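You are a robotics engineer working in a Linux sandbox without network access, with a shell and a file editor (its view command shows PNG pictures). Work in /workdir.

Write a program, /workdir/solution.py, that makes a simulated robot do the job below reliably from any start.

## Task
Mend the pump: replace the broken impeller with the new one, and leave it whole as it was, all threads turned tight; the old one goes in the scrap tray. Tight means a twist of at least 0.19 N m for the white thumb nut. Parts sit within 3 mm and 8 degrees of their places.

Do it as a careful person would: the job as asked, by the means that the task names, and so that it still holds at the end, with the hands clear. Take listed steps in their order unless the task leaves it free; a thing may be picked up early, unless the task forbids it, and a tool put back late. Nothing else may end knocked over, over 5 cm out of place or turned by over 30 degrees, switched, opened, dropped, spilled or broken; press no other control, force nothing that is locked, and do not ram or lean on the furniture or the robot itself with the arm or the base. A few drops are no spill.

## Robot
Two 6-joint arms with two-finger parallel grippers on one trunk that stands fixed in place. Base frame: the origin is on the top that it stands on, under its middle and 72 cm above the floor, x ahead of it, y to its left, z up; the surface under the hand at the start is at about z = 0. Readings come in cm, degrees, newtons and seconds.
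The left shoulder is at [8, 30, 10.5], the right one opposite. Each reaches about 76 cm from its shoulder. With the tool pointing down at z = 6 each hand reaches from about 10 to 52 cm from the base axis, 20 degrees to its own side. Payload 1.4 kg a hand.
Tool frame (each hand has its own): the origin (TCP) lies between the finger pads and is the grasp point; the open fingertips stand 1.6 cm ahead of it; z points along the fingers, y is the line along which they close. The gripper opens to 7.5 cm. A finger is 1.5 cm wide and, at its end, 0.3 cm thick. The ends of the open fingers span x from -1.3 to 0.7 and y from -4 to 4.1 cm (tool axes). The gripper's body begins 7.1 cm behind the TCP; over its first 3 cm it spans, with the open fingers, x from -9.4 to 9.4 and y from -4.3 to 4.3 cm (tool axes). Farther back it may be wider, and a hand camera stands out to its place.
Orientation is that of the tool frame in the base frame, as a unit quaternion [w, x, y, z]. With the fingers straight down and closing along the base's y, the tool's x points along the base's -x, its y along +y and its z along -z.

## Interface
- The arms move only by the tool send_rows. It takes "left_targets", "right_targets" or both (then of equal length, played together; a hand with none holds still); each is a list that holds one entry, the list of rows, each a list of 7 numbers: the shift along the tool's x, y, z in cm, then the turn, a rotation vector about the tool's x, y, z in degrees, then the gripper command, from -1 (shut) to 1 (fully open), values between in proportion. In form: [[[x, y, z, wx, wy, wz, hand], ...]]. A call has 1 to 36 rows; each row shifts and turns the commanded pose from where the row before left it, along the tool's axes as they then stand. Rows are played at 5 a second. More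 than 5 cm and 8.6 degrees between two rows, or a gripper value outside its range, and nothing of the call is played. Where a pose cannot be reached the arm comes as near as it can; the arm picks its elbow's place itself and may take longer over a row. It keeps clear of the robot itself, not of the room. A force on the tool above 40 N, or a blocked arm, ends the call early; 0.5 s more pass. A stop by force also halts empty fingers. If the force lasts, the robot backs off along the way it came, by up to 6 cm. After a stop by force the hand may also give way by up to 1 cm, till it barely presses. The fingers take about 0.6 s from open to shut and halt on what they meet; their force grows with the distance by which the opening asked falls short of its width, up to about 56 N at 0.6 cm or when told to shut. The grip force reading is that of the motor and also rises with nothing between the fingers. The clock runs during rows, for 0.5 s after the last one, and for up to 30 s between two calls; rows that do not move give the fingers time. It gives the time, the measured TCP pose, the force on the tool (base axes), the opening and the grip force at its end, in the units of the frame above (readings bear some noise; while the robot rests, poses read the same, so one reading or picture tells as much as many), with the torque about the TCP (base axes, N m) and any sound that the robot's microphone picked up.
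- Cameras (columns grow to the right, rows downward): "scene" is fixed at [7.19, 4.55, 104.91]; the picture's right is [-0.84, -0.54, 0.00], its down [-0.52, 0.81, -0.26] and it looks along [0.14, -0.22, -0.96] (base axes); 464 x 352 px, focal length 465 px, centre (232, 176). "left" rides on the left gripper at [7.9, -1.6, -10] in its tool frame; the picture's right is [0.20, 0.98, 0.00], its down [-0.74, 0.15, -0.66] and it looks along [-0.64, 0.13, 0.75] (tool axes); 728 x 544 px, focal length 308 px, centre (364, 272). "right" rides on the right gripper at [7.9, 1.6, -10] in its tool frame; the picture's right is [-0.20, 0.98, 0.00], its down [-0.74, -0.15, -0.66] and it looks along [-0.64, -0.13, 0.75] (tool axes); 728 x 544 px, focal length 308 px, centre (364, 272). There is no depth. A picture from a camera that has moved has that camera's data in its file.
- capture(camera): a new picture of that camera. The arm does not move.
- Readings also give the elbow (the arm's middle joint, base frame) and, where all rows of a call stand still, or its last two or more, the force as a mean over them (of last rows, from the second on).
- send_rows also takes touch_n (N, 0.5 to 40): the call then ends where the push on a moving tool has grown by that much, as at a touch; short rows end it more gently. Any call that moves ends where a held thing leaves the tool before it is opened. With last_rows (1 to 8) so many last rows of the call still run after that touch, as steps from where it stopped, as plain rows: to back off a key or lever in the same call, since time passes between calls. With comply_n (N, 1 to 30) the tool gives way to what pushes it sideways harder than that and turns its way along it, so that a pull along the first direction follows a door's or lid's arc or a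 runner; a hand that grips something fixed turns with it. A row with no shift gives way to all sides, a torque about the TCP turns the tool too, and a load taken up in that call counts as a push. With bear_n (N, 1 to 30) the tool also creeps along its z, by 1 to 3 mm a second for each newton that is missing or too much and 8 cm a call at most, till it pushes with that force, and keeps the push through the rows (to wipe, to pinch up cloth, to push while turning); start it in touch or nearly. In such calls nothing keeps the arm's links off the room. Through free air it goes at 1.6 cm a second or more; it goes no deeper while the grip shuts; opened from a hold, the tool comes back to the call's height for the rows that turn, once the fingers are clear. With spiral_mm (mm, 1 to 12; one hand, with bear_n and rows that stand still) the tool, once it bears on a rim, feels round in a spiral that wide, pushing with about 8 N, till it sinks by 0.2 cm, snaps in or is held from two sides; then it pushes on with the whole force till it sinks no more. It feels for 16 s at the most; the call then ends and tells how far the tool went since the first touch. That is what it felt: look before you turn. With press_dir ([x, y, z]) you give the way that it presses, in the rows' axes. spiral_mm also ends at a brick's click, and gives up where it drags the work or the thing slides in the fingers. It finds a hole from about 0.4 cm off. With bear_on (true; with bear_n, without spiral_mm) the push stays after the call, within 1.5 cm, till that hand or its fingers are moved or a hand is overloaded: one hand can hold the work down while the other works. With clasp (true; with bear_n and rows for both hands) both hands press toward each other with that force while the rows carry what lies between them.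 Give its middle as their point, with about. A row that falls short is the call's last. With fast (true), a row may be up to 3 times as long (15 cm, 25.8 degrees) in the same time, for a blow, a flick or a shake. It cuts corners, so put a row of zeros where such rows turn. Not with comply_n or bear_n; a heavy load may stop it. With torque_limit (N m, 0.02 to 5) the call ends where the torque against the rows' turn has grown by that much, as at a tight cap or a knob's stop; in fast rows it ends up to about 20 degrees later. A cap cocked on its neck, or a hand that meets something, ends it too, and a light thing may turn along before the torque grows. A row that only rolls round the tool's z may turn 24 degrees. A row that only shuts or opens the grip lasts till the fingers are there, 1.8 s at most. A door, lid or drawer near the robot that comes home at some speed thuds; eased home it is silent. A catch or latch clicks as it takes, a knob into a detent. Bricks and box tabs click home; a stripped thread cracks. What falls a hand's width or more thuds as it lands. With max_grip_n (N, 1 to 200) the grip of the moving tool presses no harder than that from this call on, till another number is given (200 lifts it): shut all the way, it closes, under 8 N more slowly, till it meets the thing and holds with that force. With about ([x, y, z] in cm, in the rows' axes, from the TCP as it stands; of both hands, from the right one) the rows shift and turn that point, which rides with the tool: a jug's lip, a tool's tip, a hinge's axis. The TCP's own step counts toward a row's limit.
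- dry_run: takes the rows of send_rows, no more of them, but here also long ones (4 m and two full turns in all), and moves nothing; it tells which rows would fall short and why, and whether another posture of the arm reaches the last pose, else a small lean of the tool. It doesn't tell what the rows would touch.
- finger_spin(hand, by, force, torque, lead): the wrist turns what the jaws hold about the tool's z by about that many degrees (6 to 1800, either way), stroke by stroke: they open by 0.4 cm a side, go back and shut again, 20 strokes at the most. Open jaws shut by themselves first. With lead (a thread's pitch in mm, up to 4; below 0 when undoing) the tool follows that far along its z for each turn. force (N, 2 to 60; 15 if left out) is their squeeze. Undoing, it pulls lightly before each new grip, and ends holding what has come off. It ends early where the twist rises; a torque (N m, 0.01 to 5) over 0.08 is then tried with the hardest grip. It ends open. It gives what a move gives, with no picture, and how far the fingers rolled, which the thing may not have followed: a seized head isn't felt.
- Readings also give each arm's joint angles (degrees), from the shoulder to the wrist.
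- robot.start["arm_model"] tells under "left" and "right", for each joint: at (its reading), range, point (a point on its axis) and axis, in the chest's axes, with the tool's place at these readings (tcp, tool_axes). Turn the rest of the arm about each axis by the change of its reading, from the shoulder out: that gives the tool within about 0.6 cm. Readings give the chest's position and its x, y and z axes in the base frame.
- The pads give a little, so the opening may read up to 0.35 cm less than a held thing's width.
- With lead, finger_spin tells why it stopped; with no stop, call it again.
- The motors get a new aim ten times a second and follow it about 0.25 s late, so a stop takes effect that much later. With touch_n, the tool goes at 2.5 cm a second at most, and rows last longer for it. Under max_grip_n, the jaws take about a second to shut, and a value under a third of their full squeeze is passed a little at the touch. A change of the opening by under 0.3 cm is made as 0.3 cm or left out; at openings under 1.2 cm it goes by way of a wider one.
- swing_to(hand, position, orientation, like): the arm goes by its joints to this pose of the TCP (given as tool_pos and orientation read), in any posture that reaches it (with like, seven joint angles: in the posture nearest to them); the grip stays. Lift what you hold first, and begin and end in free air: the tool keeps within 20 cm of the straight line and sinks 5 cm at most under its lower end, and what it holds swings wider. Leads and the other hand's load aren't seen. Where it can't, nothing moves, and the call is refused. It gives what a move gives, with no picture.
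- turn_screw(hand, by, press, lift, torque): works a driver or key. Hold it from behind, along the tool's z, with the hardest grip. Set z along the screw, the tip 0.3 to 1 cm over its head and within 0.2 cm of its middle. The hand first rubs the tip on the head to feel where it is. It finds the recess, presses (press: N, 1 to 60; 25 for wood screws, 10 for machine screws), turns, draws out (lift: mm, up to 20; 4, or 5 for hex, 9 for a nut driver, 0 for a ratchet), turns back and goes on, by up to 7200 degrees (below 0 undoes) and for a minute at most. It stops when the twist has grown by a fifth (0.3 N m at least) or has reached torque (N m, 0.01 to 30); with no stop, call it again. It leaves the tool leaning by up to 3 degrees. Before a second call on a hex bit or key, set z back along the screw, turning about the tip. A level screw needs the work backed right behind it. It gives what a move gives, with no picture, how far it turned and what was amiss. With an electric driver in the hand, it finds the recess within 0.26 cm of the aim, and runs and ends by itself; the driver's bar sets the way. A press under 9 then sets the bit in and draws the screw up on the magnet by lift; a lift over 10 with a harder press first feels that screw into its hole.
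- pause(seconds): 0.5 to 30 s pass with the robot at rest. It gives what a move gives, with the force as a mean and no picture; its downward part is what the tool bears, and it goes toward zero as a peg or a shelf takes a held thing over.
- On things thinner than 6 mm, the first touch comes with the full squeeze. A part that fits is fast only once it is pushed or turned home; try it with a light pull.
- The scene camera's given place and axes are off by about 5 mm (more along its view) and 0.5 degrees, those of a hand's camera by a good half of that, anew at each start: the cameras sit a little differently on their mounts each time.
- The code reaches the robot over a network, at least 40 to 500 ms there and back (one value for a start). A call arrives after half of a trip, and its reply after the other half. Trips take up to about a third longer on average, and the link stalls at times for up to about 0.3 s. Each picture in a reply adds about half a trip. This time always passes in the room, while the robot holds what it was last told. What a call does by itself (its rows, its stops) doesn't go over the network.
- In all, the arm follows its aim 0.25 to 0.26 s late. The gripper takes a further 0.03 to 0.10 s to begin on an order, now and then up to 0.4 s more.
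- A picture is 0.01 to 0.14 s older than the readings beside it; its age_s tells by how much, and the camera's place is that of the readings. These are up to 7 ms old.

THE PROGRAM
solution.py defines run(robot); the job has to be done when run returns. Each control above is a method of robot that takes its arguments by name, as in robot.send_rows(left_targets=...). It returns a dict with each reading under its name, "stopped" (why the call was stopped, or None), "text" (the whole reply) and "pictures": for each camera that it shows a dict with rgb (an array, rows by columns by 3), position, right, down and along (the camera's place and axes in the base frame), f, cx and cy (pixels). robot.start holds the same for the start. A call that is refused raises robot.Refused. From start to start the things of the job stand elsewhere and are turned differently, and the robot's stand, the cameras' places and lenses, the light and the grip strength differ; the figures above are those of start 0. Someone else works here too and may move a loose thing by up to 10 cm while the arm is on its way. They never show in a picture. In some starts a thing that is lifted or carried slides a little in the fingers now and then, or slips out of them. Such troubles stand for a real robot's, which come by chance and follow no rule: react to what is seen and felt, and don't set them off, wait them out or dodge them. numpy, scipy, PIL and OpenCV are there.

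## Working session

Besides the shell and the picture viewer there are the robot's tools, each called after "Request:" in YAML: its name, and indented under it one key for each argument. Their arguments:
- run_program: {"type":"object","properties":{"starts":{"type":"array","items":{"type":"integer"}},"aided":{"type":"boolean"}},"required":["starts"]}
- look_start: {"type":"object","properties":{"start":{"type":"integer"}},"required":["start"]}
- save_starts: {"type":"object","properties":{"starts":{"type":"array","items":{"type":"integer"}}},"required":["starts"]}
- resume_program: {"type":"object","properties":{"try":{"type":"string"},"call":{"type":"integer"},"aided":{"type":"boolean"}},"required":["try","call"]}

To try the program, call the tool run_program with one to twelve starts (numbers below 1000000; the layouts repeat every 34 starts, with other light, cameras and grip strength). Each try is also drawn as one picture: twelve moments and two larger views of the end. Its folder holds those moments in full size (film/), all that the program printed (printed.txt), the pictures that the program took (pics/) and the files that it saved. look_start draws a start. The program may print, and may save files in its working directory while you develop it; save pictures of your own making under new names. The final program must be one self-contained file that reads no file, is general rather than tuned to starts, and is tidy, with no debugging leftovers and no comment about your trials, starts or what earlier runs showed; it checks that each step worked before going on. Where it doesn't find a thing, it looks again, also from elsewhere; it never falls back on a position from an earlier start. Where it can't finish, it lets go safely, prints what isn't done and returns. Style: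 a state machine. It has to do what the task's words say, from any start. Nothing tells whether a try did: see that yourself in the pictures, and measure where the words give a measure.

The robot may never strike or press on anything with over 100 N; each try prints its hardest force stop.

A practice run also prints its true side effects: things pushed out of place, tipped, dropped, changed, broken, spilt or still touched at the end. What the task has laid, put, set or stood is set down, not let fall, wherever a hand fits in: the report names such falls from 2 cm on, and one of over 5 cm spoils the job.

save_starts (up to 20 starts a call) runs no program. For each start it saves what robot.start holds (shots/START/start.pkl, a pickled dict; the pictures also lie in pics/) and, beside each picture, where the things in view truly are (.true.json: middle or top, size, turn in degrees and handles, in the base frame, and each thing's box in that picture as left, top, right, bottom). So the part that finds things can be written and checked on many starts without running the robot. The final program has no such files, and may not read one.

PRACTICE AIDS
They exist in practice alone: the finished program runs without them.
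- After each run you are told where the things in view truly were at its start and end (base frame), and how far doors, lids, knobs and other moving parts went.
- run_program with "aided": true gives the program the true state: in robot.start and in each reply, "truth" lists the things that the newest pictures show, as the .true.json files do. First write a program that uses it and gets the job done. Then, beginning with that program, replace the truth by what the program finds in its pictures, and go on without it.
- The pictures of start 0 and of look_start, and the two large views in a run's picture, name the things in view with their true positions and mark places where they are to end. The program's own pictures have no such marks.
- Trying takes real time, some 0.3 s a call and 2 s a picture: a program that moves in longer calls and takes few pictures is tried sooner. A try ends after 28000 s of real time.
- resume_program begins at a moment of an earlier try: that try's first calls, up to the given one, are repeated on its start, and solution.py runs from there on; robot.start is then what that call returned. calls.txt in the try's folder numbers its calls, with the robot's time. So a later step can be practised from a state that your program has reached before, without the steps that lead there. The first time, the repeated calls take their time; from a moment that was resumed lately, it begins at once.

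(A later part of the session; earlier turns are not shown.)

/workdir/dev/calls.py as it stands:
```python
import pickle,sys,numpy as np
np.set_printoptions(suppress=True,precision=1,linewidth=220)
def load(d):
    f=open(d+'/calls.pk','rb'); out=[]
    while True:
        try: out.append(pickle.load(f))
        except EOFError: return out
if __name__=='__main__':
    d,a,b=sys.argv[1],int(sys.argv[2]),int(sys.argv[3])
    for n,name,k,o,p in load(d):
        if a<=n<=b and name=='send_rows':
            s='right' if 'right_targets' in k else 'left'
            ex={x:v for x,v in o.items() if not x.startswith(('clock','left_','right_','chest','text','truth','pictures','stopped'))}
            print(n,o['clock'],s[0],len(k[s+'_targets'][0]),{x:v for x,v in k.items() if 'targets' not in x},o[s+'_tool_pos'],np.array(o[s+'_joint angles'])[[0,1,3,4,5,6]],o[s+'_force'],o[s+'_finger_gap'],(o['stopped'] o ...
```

```bash
cd /workdir; sed -n '/== take_off_cap/,/== fit_cap/p' runs/038_start469/log.txt | grep -v "made out\|firm\|^ *\[" | cut -c1-250 | head -100
```

```text
== take_off_cap #156 t=508.6
  #159 see pump 0.92 n=210 (26.42 -7.66 0.16 | -0.3 -0.1 -44.3) | body[26.1,-7.8,5.2]y-44t0 cap[26.1,-7.8,10.3]y-44t0 bro[26.1,-7.8,8.0]y-44t0
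  #161 see pump 0.91 n=204 (26.43 -7.69 0.12 | -0.2 -0.1 -44.3) | body[26.1,-7.8,5.2]y-44t0 cap[26.1,-7.8,10.3]y-44t0 bro[26.1,-7.8,8.0]y-44t0
  #164 t=524.3 shut (26.48 -7.63 10.05 | 0.2 -0.1 47.7) lag=[ 0.12  0.03 -0.03] F=[0.9 1.5 4.9] Tz=-0.03 gap=1.6   | body[26.1,-7.8,5.2]y-44t0 cap[26.1,-7.8,10.3]y-44t0 bro[26.1,-7.8,8.0]y-44t0
  #165 t=526.0 drawn (26.42 -7.61 10.20 | 0.1 -0.0 47.8) lag=[ 0.05 -0.02  0.55] F=[ -2.7  -1.9 -16.7] Tz=-0.01 gap=1.6   | body[26.0,-7.8,5.2]y-43t0 cap[26.0,-7.8,10.3]y-44t0 bro[26.0,-7.8,8.0]y-43t0
  #166 t=527.5 drawn (26.46 -7.58 10.72 | 0.4 -0.3 47.7) lag=[ 0.02 -0.05  0.18] F=[-0.7 -0.1 -1.5] Tz=0.0 gap=1.6  {'heard': 'pop'} | body[26.0,-7.8,5.2]y-43t0 cap[26.1,-7.7,10.9]y-44t0 bro[26.0,-7.8,8.0]y-43t0
  #168 see load 0.78 n=37 (26.37 -7.55 12.85 | 0.4 -0.3 -44.1) | body[26.0,-7.8,5.2]y-43t0 cap[26.1,-7.7,13.5]y-44t1 bro[26.0,-7.8,8.0]y-43t0
DROP ('cap', 'out', 0) (26.53 -7.34 13.42 | 0.4 -0.4 48.1)
  #169 t=533.2 dropped (26.53 -7.34 13.42 | 0.4 -0.4 48.1) lag=[-0.05 -0.17  0.02] F=[0.2 0.7 0.8] Tz=0.04 gap=0.0   | body[26.0,-7.8,5.2]y-43t0 cap[27.8,-5.9,8.4]y-41t177 bro[26.0,-7.8,8.0]y-43t0
take_off_cap: the cap slipped out of the fingers
== back_off #169 t=533.2
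== put_in_order #170 t=534.4
  #173 see search 0.73 n=60 (28.29 -5.68 8.98 | -0.0 0.0 -14.0) | cap[27.8,-5.9,8.4]y-41t177
  #175 see search 0.78 n=54 (28.34 -5.73 9.12 | -0.0 -0.0 -14.0) | cap[27.8,-5.9,8.4]y-41t177
  #175 retrieve (17, 42, 0, 65, -38, 101, array([ 36. , -32.5]))
  #178 see cap 0.65 n=55 (28.69 -4.75 7.81 | 90.0 89.8 -49.4) | cap[27.8,-5.9,8.4]y-41t177
  #178 retrieve (71, 37, 5.0, 65, -38, 184, array([ 36. , -32.5]))
  #181 see cap 0.58 n=69 (30.40 -3.04 8.05 | -89.9 -90.0 -176.2) | 
  #181 retrieve (349, 42, 2.0, 65, -38, 79, array([ 36. , -32.5]))
  #184 pic cap
  #186 t=599.5 shut (29.47 -3.12 8.35 | -6.7 -27.0 -10.6) lag=[ 0.09  0.29 -0.08] F=[-0.5 -1.6 -0.7] Tz=0.03 gap=0.0   | 
put_in_order: the fingers did not get the cap
== back_off #187 t=602.7
== put_in_order #189 t=605.9
  #192 see search 0.59 n=69 (29.53 -7.68 7.96 | -89.9 -90.0 -173.7) | cap[28.4,-7.5,7.7]y59t98
  #194 see search 0.61 n=72 (30.24 -24.97 1.25 | 90.0 -90.0 173.2) | 
  #196 pic search
  #198 see search 0.61 n=54 (29.06 -7.73 7.91 | -90.0 -90.0 -168.5) | cap[28.4,-7.5,7.7]y59t98
  #198 retrieve (372, 37, 9.0, 65, -38, 304, array([ 36. , -32.5]))
  #201 pic cap
  #204 t=664.4 shut (28.12 -7.29 7.75 | 5.1 -21.0 11.7) lag=[ 0.37  0.02 -0.21] F=[-5.3 -1.1 13.1] Tz=-0.01 gap=1.6   | body[26.0,-7.8,5.2]y-43t0 cap[28.3,-7.2,7.6]y73t90 bro[26.0,-7.8,8.0]y-47t1
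  #207 t=674.9 touch (35.29 -33.01 3.89 | -50.1 29.6 65.7) lag=[ 0.  0. -0.] F=[-3.9 -0.7  2.8] Tz=0.09 gap=1.56 stopped in row 4 (right hand): the force on the tool changed by as muc  | bro[35.3,-33.2,5.5]y-16t74
  #208 t=676.1 touch (35.25 -33.03 3.94 | -50.0 29.7 65.6) lag=[ 0.  0. -0.] F=[ 0.2 -1.2  0.8] Tz=0.03 gap=1.56 stopped in row 2 (right hand): the force on the tool changed by as muc  | bro[35.2,-33.3,5.5]y-16t75
  #209 t=677.7 touch (35.26 -33.12 3.95 | -50.0 29.8 65.5) lag=[-0. -0. -0.] F=[0.2 1.5 0.8] Tz=0.06 gap=1.56 stopped in row 4 (right hand): the force on the tool changed by as muc  | bro[35.2,-33.3,5.5]y-16t75
  #213 pic cap
put_in_order: the cap is not where it was
== back_off #213 t=685.8
== put_in_order #215 t=690.6
  #218 see search 0.87 n=55 (43.30 -28.06 0.80 | 90.0 -90.0 -162.7) | cap[43.0,-28.2,0.8]y-42t90
  #220 see search 0.87 n=54 (43.34 -27.83 0.88 | 90.0 -90.0 -162.7) | cap[43.0,-28.2,0.8]y-42t90
== take_off_cap #220 t=703.5
== scrap_old_impeller #220 t=703.5
  #223 see pump 0.93 n=214 (26.33 -7.67 0.15 | -0.3 -0.1 -43.9) | body[26.0,-7.8,5.2]y-43t0
  #225 see pump 0.90 n=196 (26.23 -7.67 0.06 | -0.3 -0.0 -43.9) | body[26.0,-7.8,5.2]y-43t0
  #227 t=717.8 shut (26.30 -7.70 8.28 | -0.4 -0.1 47.5) lag=[-0.15  0.07  0.36] F=[2.4 2.6 1.6] Tz=0.05 gap=0.64   | body[26.0,-7.8,5.2]y-43t0
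scrap_old_impeller: the fingers did not get the old impeller
== back_off #227 t=717.8
== put_in_order #229 t=722.4
  #232 see pump 0.93 n=212 (26.24 -7.63 0.12 | -0.2 -0.0 -43.8) | body[26.0,-7.8,5.2]y-43t0
  #233 see pump 0.93 n=212 (26.24 -7.65 0.11 | -0.1 -0.0 -43.8) | body[26.0,-7.8,5.2]y-43t0
  #233 see seated 0.38 n=110 (26.23 -7.61 6.62 | 0.2 0.2 -43.8) | body[26.0,-7.8,5.2]y-43t0
  #233 proud [-0.01  0.    0.   -0.03  0.26 -0.  ]
  #236 see search 0.67 n=113 (17.22 4.42 0.16 | 0.0 0.2 -43.8) | new[16.8,4.3,1.5]y-110t0
  #238 see search 0.72 n=115 (17.29 4.69 0.22 | 0.9 -0.9 -43.9) | new[16.8,4.3,1.5]y-110t0
== scrap_old_impeller #238 t=742.6
  #241 see old impeller 0.64 n=109 (17.19 4.66 0.33 | 0.7 -0.2 -43.8) | new[16.8,4.3,1.5]y-110t0
  #243 see old impeller 0.70 n=105 (17.09 4.75 0.26 | 0.3 -0.2 -43.8) | new[16.8,4.3,1.5]y-110t0
  #246 t=759.7 shut (17.00 4.73 1.61 | -0.5 -0.2 71.8) lag=[-0.4   0.14  0.6 ] F=[-0.2  1.7  0.2] Tz=-0.06 gap=1.68   | new[17.0,4.3,1.5]y-110t0
  #249 see load 0.71 n=82 (23.35 -31.22 3.02 | -0.1 -0.3 -61.0) | new[23.4,-31.3,4.6]y-127t2 tray[22.9,-31.5,1.3]y-97t0
  #249 scrap tray (0.87, 0.71, array([[  0.09,  -1.  ,   0.  ,  23.  ],
  #251 t=773.9 touch (23.28 -31.45 1.74 | -0.7 -0.6 54.0) lag=[ 0. -0.  0.] F=[-2.1  2.3  0.8] Tz=-0.03 gap=1.68 stopped in row 10 (right hand): the force on the tool changed by as mu  | new[23.4,-31.3,1.9]y-128t1 tray[22.9,-31.5,1.3]y-97t0
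  #253 see old impeller 0.66 n=108 (23.36 -31.46 0.43 | -0.9 -0.4 -61.6) | new[23.4,-31.4,1.9]y-129t0 tray[22.9,-31.5,1.3]y-97t0
== fit_new_impeller #253 t=776.5
  #256 pic new impeller
fit_new_impeller: the new impeller is not where it was
== back_off #256 t=786.4
== put_in_order #258 t=796.5
  #261 pic search
  #263 pic search
  #265 see search 0.64 n=169 (25.56 16.62 3.00 | 46.2 -8.1 -69.5) | 
  #267 see search 0.60 n=165 (28.33 16.69 2.66 | 48.2 -8.2 -67.3) | 
  #269 pic search
  #271 pic search
  #273 see search 0.58 n=73 (19.62 17.24 2.33 | 41.4 -8.0 -86.5) | 
  #275 see search 0.79 n=73 (24.50 -8.09 10.35 | -27.1 50.5 64.4) | body[26.0,-7.8,5.2]y-43t0
  #277 pic search
  #279 pic search
  #281 see search 0.76 n=78 (27.82 -10.42 10.76 | -81.0 -73.6 133.0) | 
  #288 pic search
  #290 pic search
  #292 pic search
  #294 see search 0.59 n=173 (22.99 -33.11 0.19 | 6.3 5.0 41.9) | new[23.4,-31.4,1.9]y-129t0 tray[22.9,-31.5,1.3]y-97t0
  #296 pic search
  #298 pic search
  #300 see search 0.69 n=172 (22.16 -32.60 0.57 | -1.7 0.3 110.3) | new[23.4,-31.4,1.9]y-129t0 tray[22.9,-31.5,1.3]y-97t0
  #307 pic new impeller
put_in_order: the new impeller is not where it was
== back_off #307 t=1022.5
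== put_in_order #309 t=1026.3
  #312 see search 0.69 n=182 (33.82 -37.47 0.04 | -1.3 0.2 91.9) | bro[33.9,-37.4,1.5]y-26t0
  #314 see search 0.71 n=188 (33.69 -37.69 0.05 | -0.8 -0.0 92.9) | bro[33.9,-37.4,1.5]y-26t0
== fit_new_impeller #314 t=1046.6
  #317 see new impeller 0.63 n=171 (33.81 -37.59 -0.20 | -1.0 0.3 93.0) | bro[33.9,-37.4,1.5]y-26t0
  #319 see new impeller 0.58 n=164 (33.79 -37.52 -0.23 | -0.7 0.4 94.3) | bro[33.9,-37.4,1.5]y-26t0
  #321 t=1066.1 shut (33.79 -37.43 1.54 | -0.0 0.0 -4.5) lag=[ 0.01 -0.19 -0.09] F=[-1.1  0.2  2.9] Tz=0.02 gap=1.6   | bro[33.9,-37.4,1.5]y-26t0
  #324 see load 0.64 n=129 (32.40 -15.58 12.95 | 0.2 -0.3 123.9) | bro[32.1,-15.8,14.6]y3t1
  #326 see load 0.59 n=129 (26.24 -7.51 13.09 | 0.0 -0.3 136.7) | body[26.0,-7.8,5.2]y-43t0 bro[25.8,-7.8,14.6]y16t1
  #326 see pump 0.92 n=167 (26.29 -7.55 0.09 | -0.2 -0.0 -43.9) | body[26.0,-7.8,5.2]y-43t0 bro[25.8,-7.8,14.6]y16t1
  #329 see load 0.61 n=129 (26.22 -7.56 11.27 | -0.4 0.1 136.3) | body[26.0,-7.8,5.2]y-43t0 bro[25.8,-7.8,12.8]y16t1
  #329 see pump 0.93 n=161 (26.28 -7.59 0.07 | -0.2 0.0 -44.2) | body[26.0,-7.8,5.2]y-43t0 bro[25.8,-7.8,12.8]y16t1
```

```bash
cd /workdir && sed -n '/== take_off_cap/,$p' runs/038_start459/log.txt | grep -v "made out\|firm\|^ *\[" | cut -c1-260 | head -90; python3 dev/calls.py runs/038_start459 150 330 | grep -i "force on\|blocked\|hardest" | cut -c1-300 | head -8
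```

```text
== take_off_cap #138 t=430.0
  #141 see pump 0.95 n=212 (35.06 19.14 0.04 | -0.0 0.3 -114.5) | body[35.0,18.9,5.2]y-113t0 cap[35.0,18.9,10.3]y-113t0 bro[35.0,18.9,8.0]y-113t0
  #143 see pump 0.89 n=201 (35.08 19.09 0.07 | -0.1 0.1 -114.6) | body[35.0,18.9,5.2]y-113t0 cap[35.0,18.9,10.3]y-113t0 bro[35.0,18.9,8.0]y-113t0
  #145 t=443.0 shut (35.10 19.10 10.11 | 0.1 0.3 -20.7) lag=[0.04 0.05 0.08] F=[ 3.  -1.7  2.4] Tz=0.03 gap=1.6   | body[35.0,18.9,5.2]y-113t0 cap[35.0,18.9,10.3]y-113t0 bro[35.0,18.9,8.0]y-113t0
  #146 t=444.7 drawn (35.18 19.11 10.58 | 0.1 0.5 -20.7) lag=[-0.07 -0.01  0.23] F=[-1.4 -0.2 -1.7] Tz=0.01 gap=1.6  {'heard': 'pop'} | body[35.0,18.9,5.2]y-113t0 cap[35.1,18.9,10.8]y-113t0 bro[35.0,18.9,8.0]y-113t0
  #148 see load 0.78 n=36 (35.32 18.95 12.67 | -0.1 -0.5 -114.7) | body[35.0,18.9,5.2]y-113t0 cap[35.3,18.8,13.4]y-113t1 bro[35.0,18.9,8.0]y-113t0
DROP ('cap', 'out', 6) (36.11 14.06 13.33 | -0.1 -0.2 -21.9)
  #149 t=450.1 dropped (36.11 14.06 13.33 | -0.1 -0.2 -21.9) lag=[-0.21  0.02  0.19] F=[-2.6  1.4 -1.3] Tz=-0.01 gap=0.0   | cap[36.5,17.0,7.6]y24t90
take_off_cap: the cap slipped out of the fingers
== back_off #149 t=450.1
== put_in_order #150 t=451.2
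  #153 see search 0.84 n=55 (36.84 16.40 8.07 | -90.0 -89.9 142.7) | cap[36.5,17.0,7.6]y24t90
  #155 pic search
  #157 see search 0.64 n=55 (36.49 16.95 8.15 | -90.0 -90.0 80.9) | body[35.0,18.9,5.2]y-113t0 cap[36.5,17.0,7.6]y24t90 bro[35.0,18.9,8.0]y-113t0
  #157 retrieve (293, 42, 4.0, -55, -28, 141, array([40.5, 39.5]))
  #160 pic cap
  #162 t=511.5 shut (36.30 16.49 8.47 | -27.0 -10.5 -67.9) lag=[ 0.  0. -0.] F=[ 1.  -0.7  2.4] Tz=0.04 gap=0.0 stopped in row 1 (left hand): the force on the tool passed its limit a {'stops so far': '1, the hardest at 65 N'} | body[35.0,18.9,5.2]y-113t0 cap[3
put_in_order: the fingers did not get the cap
== back_off #163 t=514.9
== put_in_order #165 t=517.8
  #168 see search 0.74 n=54 (36.26 16.01 8.11 | -90.0 -89.9 83.5) | cap[36.0,16.4,7.6]y9t84
  #170 see search 0.61 n=54 (30.84 14.44 10.07 | 89.8 89.9 5.4) | 
  #172 see search 0.60 n=70 (29.75 15.52 9.98 | 90.0 -89.9 -68.7) | 
  #174 see search 0.58 n=55 (36.13 15.93 7.92 | -90.0 -90.0 83.9) | cap[36.0,16.4,7.6]y9t84
  #174 retrieve (459, -38, 4.0, -55, 42, 141, array([40.5, 39.5]))
  #177 see cap 0.56 n=54 (36.18 15.74 7.99 | -90.0 -89.9 83.3) | cap[36.0,16.4,7.6]y9t84
  #179 t=573.4 shut (35.22 16.16 7.83 | -53.1 -9.5 98.4) lag=[ 0.1   0.1  -0.23] F=[-1.2  2.3  3.1] Tz=-0.01 gap=1.6  {'stops so far': '1, the hardest at 65 N'} | body[35.1,18.9,5.2]y-113t0 cap[35.4,16.2,7.6]y-4t84 bro[35.0,18.8,8.0]y-140t2
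  #182 t=586.7 touch (40.69 39.21 0.48 | -22.6 -16.4 -54.1) lag=[ 0.  0. -0.] F=[-2.2 -2.9  0. ] Tz=-0.02 gap=1.6 stopped in row 20 (left hand): the force on the tool changed by as muc {'stops so far': '1, the hardest at 65 N'} | bro[40.8,39.2,3.1]y41t83
  #186 pic cap
put_in_order: the cap is not where it was
== back_off #186 t=594.0
== put_in_order #188 t=597.9
  #191 pic search
  #193 pic search
  #195 pic search
  #197 see search 0.59 n=75 (29.29 14.32 1.59 | -89.7 90.0 38.3) | 
  #199 see search 0.70 n=54 (31.28 11.17 0.06 | 0.0 -0.0 -83.9) | cap[31.1,11.1,0.8]y98t0
  #201 see search 0.78 n=54 (31.45 11.45 -0.04 | 0.0 -0.0 -83.9) | cap[31.1,11.1,0.8]y98t0
== take_off_cap #201 t=632.8
== scrap_old_impeller #201 t=632.8
  #204 see pump 0.92 n=225 (35.12 19.98 0.05 | -0.2 0.1 -113.7) | body[35.1,19.8,5.2]y-112t0
  #206 see pump 0.91 n=195 (35.07 19.98 0.05 | -0.0 0.1 -113.7) | body[35.1,19.8,5.2]y-112t0
  #209 t=646.4 shut (35.05 20.06 8.21 | -0.0 -0.1 -20.7) lag=[ 0.42 -0.13  0.08] F=[ 1.3 -1.7  3.3] Tz=0.03 gap=0.64  {'stops so far': '1, the hardest at 65 N'} | body[35.1,19.8,5.2]y-112t0
scrap_old_impeller: the fingers did not get the old impeller
== back_off #209 t=646.4
== put_in_order #211 t=650.5
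  #214 see pump 0.94 n=219 (35.09 19.98 0.00 | -0.0 0.2 -113.8) | body[35.1,19.8,5.2]y-112t0
  #215 see pump 0.93 n=219 (35.10 19.98 -0.00 | -0.0 0.2 -113.8) | body[35.1,19.8,5.2]y-112t0
  #215 see seated 0.24 n=110 (35.12 19.98 6.52 | 0.0 0.0 -113.8) | body[35.1,19.8,5.2]y-112t0
  #215 proud [ 0.   -0.    0.02 -0.05  0.   -0.  ]
  #218 see search 0.92 n=71 (35.06 21.82 10.88 | 48.5 2.3 -46.7) | body[35.1,19.8,5.2]y-112t0
  #220 see search 0.82 n=72 (32.84 20.35 10.59 | 19.9 60.1 -0.8) | body[35.1,19.8,5.2]y-112t0
  #220 retrieve (-73, 32, 0.0, -70, 22, 142, array([40.5, 42.5]))
  #223 pic old impeller
  #227 t=715.6 shut (35.25 21.49 10.13 | -16.2 -5.2 -72.9) lag=[ 0.26 -0.01  0.3 ] F=[-1.9  0.3 -0.7] Tz=-0.04 gap=0.0  {'stops so far': '1, the hardest at 65 N'} | body[35.1,19.8,5.2]y-112t0
put_in_order: the fingers did not get the old impeller
== back_off #228 t=719.0
== put_in_order #229 t=719.9
  #232 see search 0.80 n=71 (32.90 20.43 10.62 | 21.7 59.1 -8.3) | body[35.1,19.8,5.2]y-112t0
  #234 see search 0.86 n=71 (35.05 21.92 10.81 | 51.4 3.1 -1.1) | body[35.1,19.8,5.2]y-112t0
  #234 retrieve (-72, 27, 4.0, -70, 22, 254, array([40.5, 42.5]))
  #237 see old impeller 0.81 n=108 (41.49 16.89 8.48 | -5.5 -43.5 -162.4) | 
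  #237 retrieve (354, 42, 0.0, -70, -38, 58, array([40.5, 42.5]))
  #240 pic old impeller
  #243 t=810.3 shut (41.65 17.58 7.92 | -0.8 -27.0 -5.9) lag=[ 0.2  -0.82  0.09] F=[-1.7  2.4  0.4] Tz=0.07 gap=0.48  {'stops so far': '1, the hardest at 65 N'} | 
put_in_order: the fingers did not get the old impeller
== back_off #244 t=813.9
== put_in_order #246 t=816.4
  #249 see search 0.76 n=72 (35.03 21.43 9.52 | 49.6 5.3 -55.4) | body[35.1,19.8,5.2]y-113t0
  #251 see search 0.76 n=71 (33.53 21.79 10.15 | 71.4 66.8 -34.4) | body[35.1,19.8,5.2]y-113t0
  #251 retrieve (-37, 7, 0.0, -70, 22, 91, array([40.5, 42.5]))
  #254 see old impeller 0.78 n=72 (33.01 21.13 10.48 | 50.7 63.5 5.6) | body[35.1,19.8,5.2]y-113t0
  #254 retrieve (-31, 7, 0.0, -70, 22, 98, array([40.5, 42.5]))
  #257 see old impeller 0.75 n=72 (32.90 20.84 10.44 | 45.6 65.5 11.5) | body[35.1,19.8,5.2]y-113t0
  #261 t=895.6 shut (33.24 20.74 9.62 | 4.2 6.4 -31.3) lag=[ 0.21 -0.07  0.16] F=[-0.3  0.6  0.2] Tz=-0.04 gap=0.0  {'stops so far': '1, the hardest at 65 N'} | body[35.1,19.8,5.2]y-113t0
put_in_order: the fingers did not get the old impeller
== back_off #262 t=899.1
== put_in_order #263 t=899.9
  #266 see search 0.89 n=71 (35.05 21.75 10.84 | 48.5 3.0 -7.5) | body[35.1,19.8,5.2]y-113t0
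  #268 see search 0.79 n=72 (33.85 22.01 10.60 | 63.3 48.8 -29.7) | body[35.1,19.8,5.2]y-113t0
  #268 retrieve (-72, 27, 4.0, -70, 22, 257, array([40.5, 42.5]))
  #271 see old impeller 0.82 n=109 (41.79 16.52 8.10 | -5.2 -43.3 -163.9) | 
  #271 retrieve (369, 32, 0.0, -70, -38, 69, array([40.5, 42.5]))
  #274 pic old impeller
  #278 t=988.4 shut (41.88 16.64 7.39 | 2.9 -16.8 8.6) lag=[ 0.32 -0.19  0.21] F=[-0.1  0.2  1.4] Tz=-0.03 gap=0.0  {'stops so far': '1, the hardest at 65 N'} | 
put_in_order: the fingers did not get the old impeller
== back_off #279 t=992.1
== put_in_order #281 t=994.6
  #284 see search 0.75 n=72 (35.08 21.47 9.58 | 49.4 3.9 -57.0) | body[35.1,19.8,5.2]y-113t0
  #286 see search 0.82 n=71 (32.88 20.26 10.63 | 14.3 61.8 11.8) | body[35.1,19.8,5.2]y-113t0
161 510.4 l 15 {'touch_n': 7} [36.35, 17.88, 9.38] [ 10.5  -5.  121.2  37.5  56.3 -50.7] [-2.2, 1.5, 1.6] 4.16 stopped in row 15 (left hand): the force on the tool changed {"left joints allow a turn about the tool's z of": [60.0, -180.0]}
162 511.5 l 3 {} [36.17, 17.38, 9.88] [ 10.5  -5.4 120.9  37.8  54.6 -50.1] [1.0, -0.7, 2.4] 0.0 stopped in row 1 (left hand): the force on the tool passed i {"left joints allow a turn about the tool's z of": [60.0, -180.0], 'stops so far': '1, the hardest at 65 N'}
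163 514.9 l 12 {} [35.02, 21.07, 12.52] [  4.4  -8.7 116.5  50.   54.4 -56.4] [0.4, -1.1, -2.3] 4.12  {"left joints allow a turn about the tool's z of": [60.0, -190.0], 'stops so far': '1, the hardest at 65 N'}
164 516.0 l 1 {} [34.99, 21.05, 12.64] [  4.4  -9.  116.6  50.   54.5 -56.4] [2.3, -0.5, 0.9] 5.6  {"left joints allow a turn about the tool's z of": [60.0, -190.0], 'stops so far': '1, the hardest at 65 N'}
165 517.8 l 6 {'touch_n': 15} [34.94, 21.05, 14.27] [  4.5  -8.9 112.6  54.2  54.5 -56.6] [-1.7, -0.4, -2.2] 5.6  {"left joints allow a turn about the tool's z of": [60.0, -190.0], 'stops so far': '1, the hardest at 65 N'}
166 521.1 l 1 {} [34.88, 21.05, 14.29] [  4.4  -8.9 112.6  54.4  54.5 -56.6] [-1.6, -0.1, -1.5] 7.52  {"left joints allow a turn about the tool's z of": [60.0, -190.0], 'stops so far': '1, the hardest at 65 N'}
167 524.6 l 14 {'fast': True} [31.92, 18.57, 15.58] [ 32.7   1.9  95.7  82.6  90.  -91.3] [1.3, -0.9, 0.2] 7.52  {"left joints allow a turn about the tool's z of": [20.0, -220.0], 'stops so far': '1, the hardest at 65 N'}
169 532.4 l 24 {'fast': True} [31.77, 18.93, 15.55] [14.8  1.7 95.8 82.7 90.9 89.8] [2.7, 0.5, 1.6] 7.52  {"left joints allow a turn about the tool's z of": [220.0, -20.0], 'stops so far': '1, the hardest at 65 N'}
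```

```bash
cd /workdir && sed -n '/DROP (.cover/,$p' runs/038_start462/log.txt | grep -v "firm\|^ *\[" | cut -c1-230 | head -24; python3 - <<'E'
import pickle
f=open('runs/038_start462/calls.pk','rb'); last=None
try:
    while True:
        c=pickle.load(f)
        for t in c[3].get('truth') or []:
            if 'cover' in t['name'] and 'centre' in t:
                x=(t['centre'],t['yaw'],t.get('tilt'))
                if x!=last and c[0]>300: print(c[0],x)
                last=x
except EOFError: pass
E
```

```text
DROP ('cover', 'in', 9) (28.88 -12.53 14.45 | 0.5 -0.4 37.5)
  #269 t=755.3 dropped (28.88 -12.53 14.45 | 0.5 -0.4 37.5) lag=[-0.05  0.09 -0.15] F=[2.2 1.9 1.9] Tz=0.01 gap=0.0   | 
fit_cover: the cover slipped out of the fingers
== back_off #269 t=755.3
== put_in_order #270 t=756.6
  #273   made out [(0.66, 0.5, 135, array([ 43.9, -17.2])), (0.35, 0.5, 0, array([21. , -8.3])), (0.34, 0.5, 0, array([21. , -8.3])), (0.33, 0.5, 1, array([21. , -8.3])), (0.32, 0.5, 9, array([20.9, -8.7])), (0.3, 0.5, 120, array(
  #273 pic search
  #275   made out [(0.45, 0.5, 132, array([18.8, -8.6])), (0.4, 0.5, 125, array([19. ,  3.9])), (0.38, 0.5, 124, array([18.3,  4.6])), (0.27, 0.5, 24, array([ 22.4, -11.6])), (0.27, 0.5, 122, array([17.7, -3. ])), (0.27, 0.5, 24, 
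  #275 pic search
  #277   made out [(0.35, 0.5, 0, array([21.2, -8.3])), (0.35, 0.5, 0, array([21.2, -8.3])), (0.35, 0.5, 0, array([21.2, -8.3])), (0.3, 0.5, 0, array([21.2, -8.3])), (0.27, 0.5, 123, array([37.3, -5. ])), (0.26, 0.5, 116, array([2
  #277 pic search
  #279   made out [(0.63, 0.5, 133, array([ 44. , -19.2])), (0.62, 0.5, 133, array([ 43.9, -20.7])), (0.56, 0.5, 123, array([ 24.1, -26.6])), (0.56, 0.5, 123, array([ 24.1, -26.8])), (0.39, 0.5, 123, array([ 25.7, -27.6])), (0.25,
  #279 pic search
  #281   made out [(0.48, 0.5, 140, array([17.8, -7.3])), (0.45, 0.5, 38, array([18.3, -8.5])), (0.42, 0.5, 38, array([18.1, -9.3])), (0.42, 0.5, 143, array([17.2, -7.5])), (0.33, 0.5, 136, array([20.8, -5.3])), (0.33, 0.5, 0, arr
  #281 see search 0.69 n=204 (17.83 -7.26 14.23 | 2.6 -39.6 -149.7) | 
  #283   made out [(0.32, 0.5, 0, array([21.2, -8.3])), (0.32, 0.5, 0, array([21.1, -8.2])), (0.32, 0.5, 0, array([21.1, -8.2])), (0.3, 0.5, 123, array([25.6, -9.5])), (0.28, 0.5, 11, array([20.6, -7.7])), (0.27, 0.5, 1, array([21
  #283 pic search
  #285   made out [(0.37, 0.5, 131, array([29. ,  8.1])), (0.37, 0.5, 133, array([20.5, -6.5])), (0.35, 0.5, 131, array([28.8, 10.6])), (0.29, 0.5, 0, array([21.4, -8. ])), (0.29, 0.5, 124, array([27.8, 10.5])), (0.28, 0.5, 124, a
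  #285 pic search
  #287   made out [(0.5, 0.5, 141, array([-4.3, -9.1])), (0.5, 0.5, 127, array([  0.8, -16. ])), (0.48, 0.5, 127, array([  2.7, -15.4])), (0.36, 0.5, 22, array([ -8.1, -12.7])), (0.35, 0.5, 129, array([ 3.4, -4.1])), (0.33, 0.5, 1
  #287 pic search
  #289   made out [(0.54, 0.5, 120, array([15.3, -3.6])), (0.52, 0.5, 121, array([13.8, -4.3])), (0.41, 0.5, 1, array([21.4, -8. ])), (0.37, 0.5, 3, array([21.5, -8.1])), (0.33, 0.5, 0, array([21.3, -8.7])), (0.32, 0.5, 134, array
  #289 pic search
  #291   made out [(0.51, 0.5, 1, array([40.8, -7.9])), (0.51, 0.5, 1, array([40.8, -7.9])), (0.32, 0.5, 24, array([ 24.5, -31.1])), (0.29, 0.5, 135, array([ 42.5, -13.6])), (0.25, 0.5, 24, array([ 24.3, -30.6])), (0.24, 0.5, 141,
```

```bash
cd /workdir && ls && wc -l src/*.py && cat build.sh
```

```text
build.sh
dev
old
pics
runs
shots
solution.py
src
start0
   118 src/a_geometry.py
   357 src/b_vision.py
   101 src/c_shapes.py
   247 src/d_arm.py
   304 src/e_bench.py
   270 src/f1_mover.py
   300 src/f2_handler.py
   441 src/f3_fitter.py
   258 src/g_job.py
  2396 total
#!/bin/bash
# ./build.sh            -> final solution.py (log lines stripped)
# ./build.sh x1 x2 ...  -> dev solution.py (core + hook + dev files)
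cd /workdir
cat src/*.py > dev/core.py
cat dev/core.py dev/hook.py > dev/lib.py
if [ $# -gt 0 ]; then cat dev/lib.py > solution.py; for f in "$@"; do cat dev/$f.py >> solution.py; done
else grep -vE '^\s*log\(' dev/core.py | python3 -c "import sys;print(sys.stdin.read().rstrip())" > solution.py; fi
python3 -c "import ast;ast.parse(open('solution.py').read())"
```

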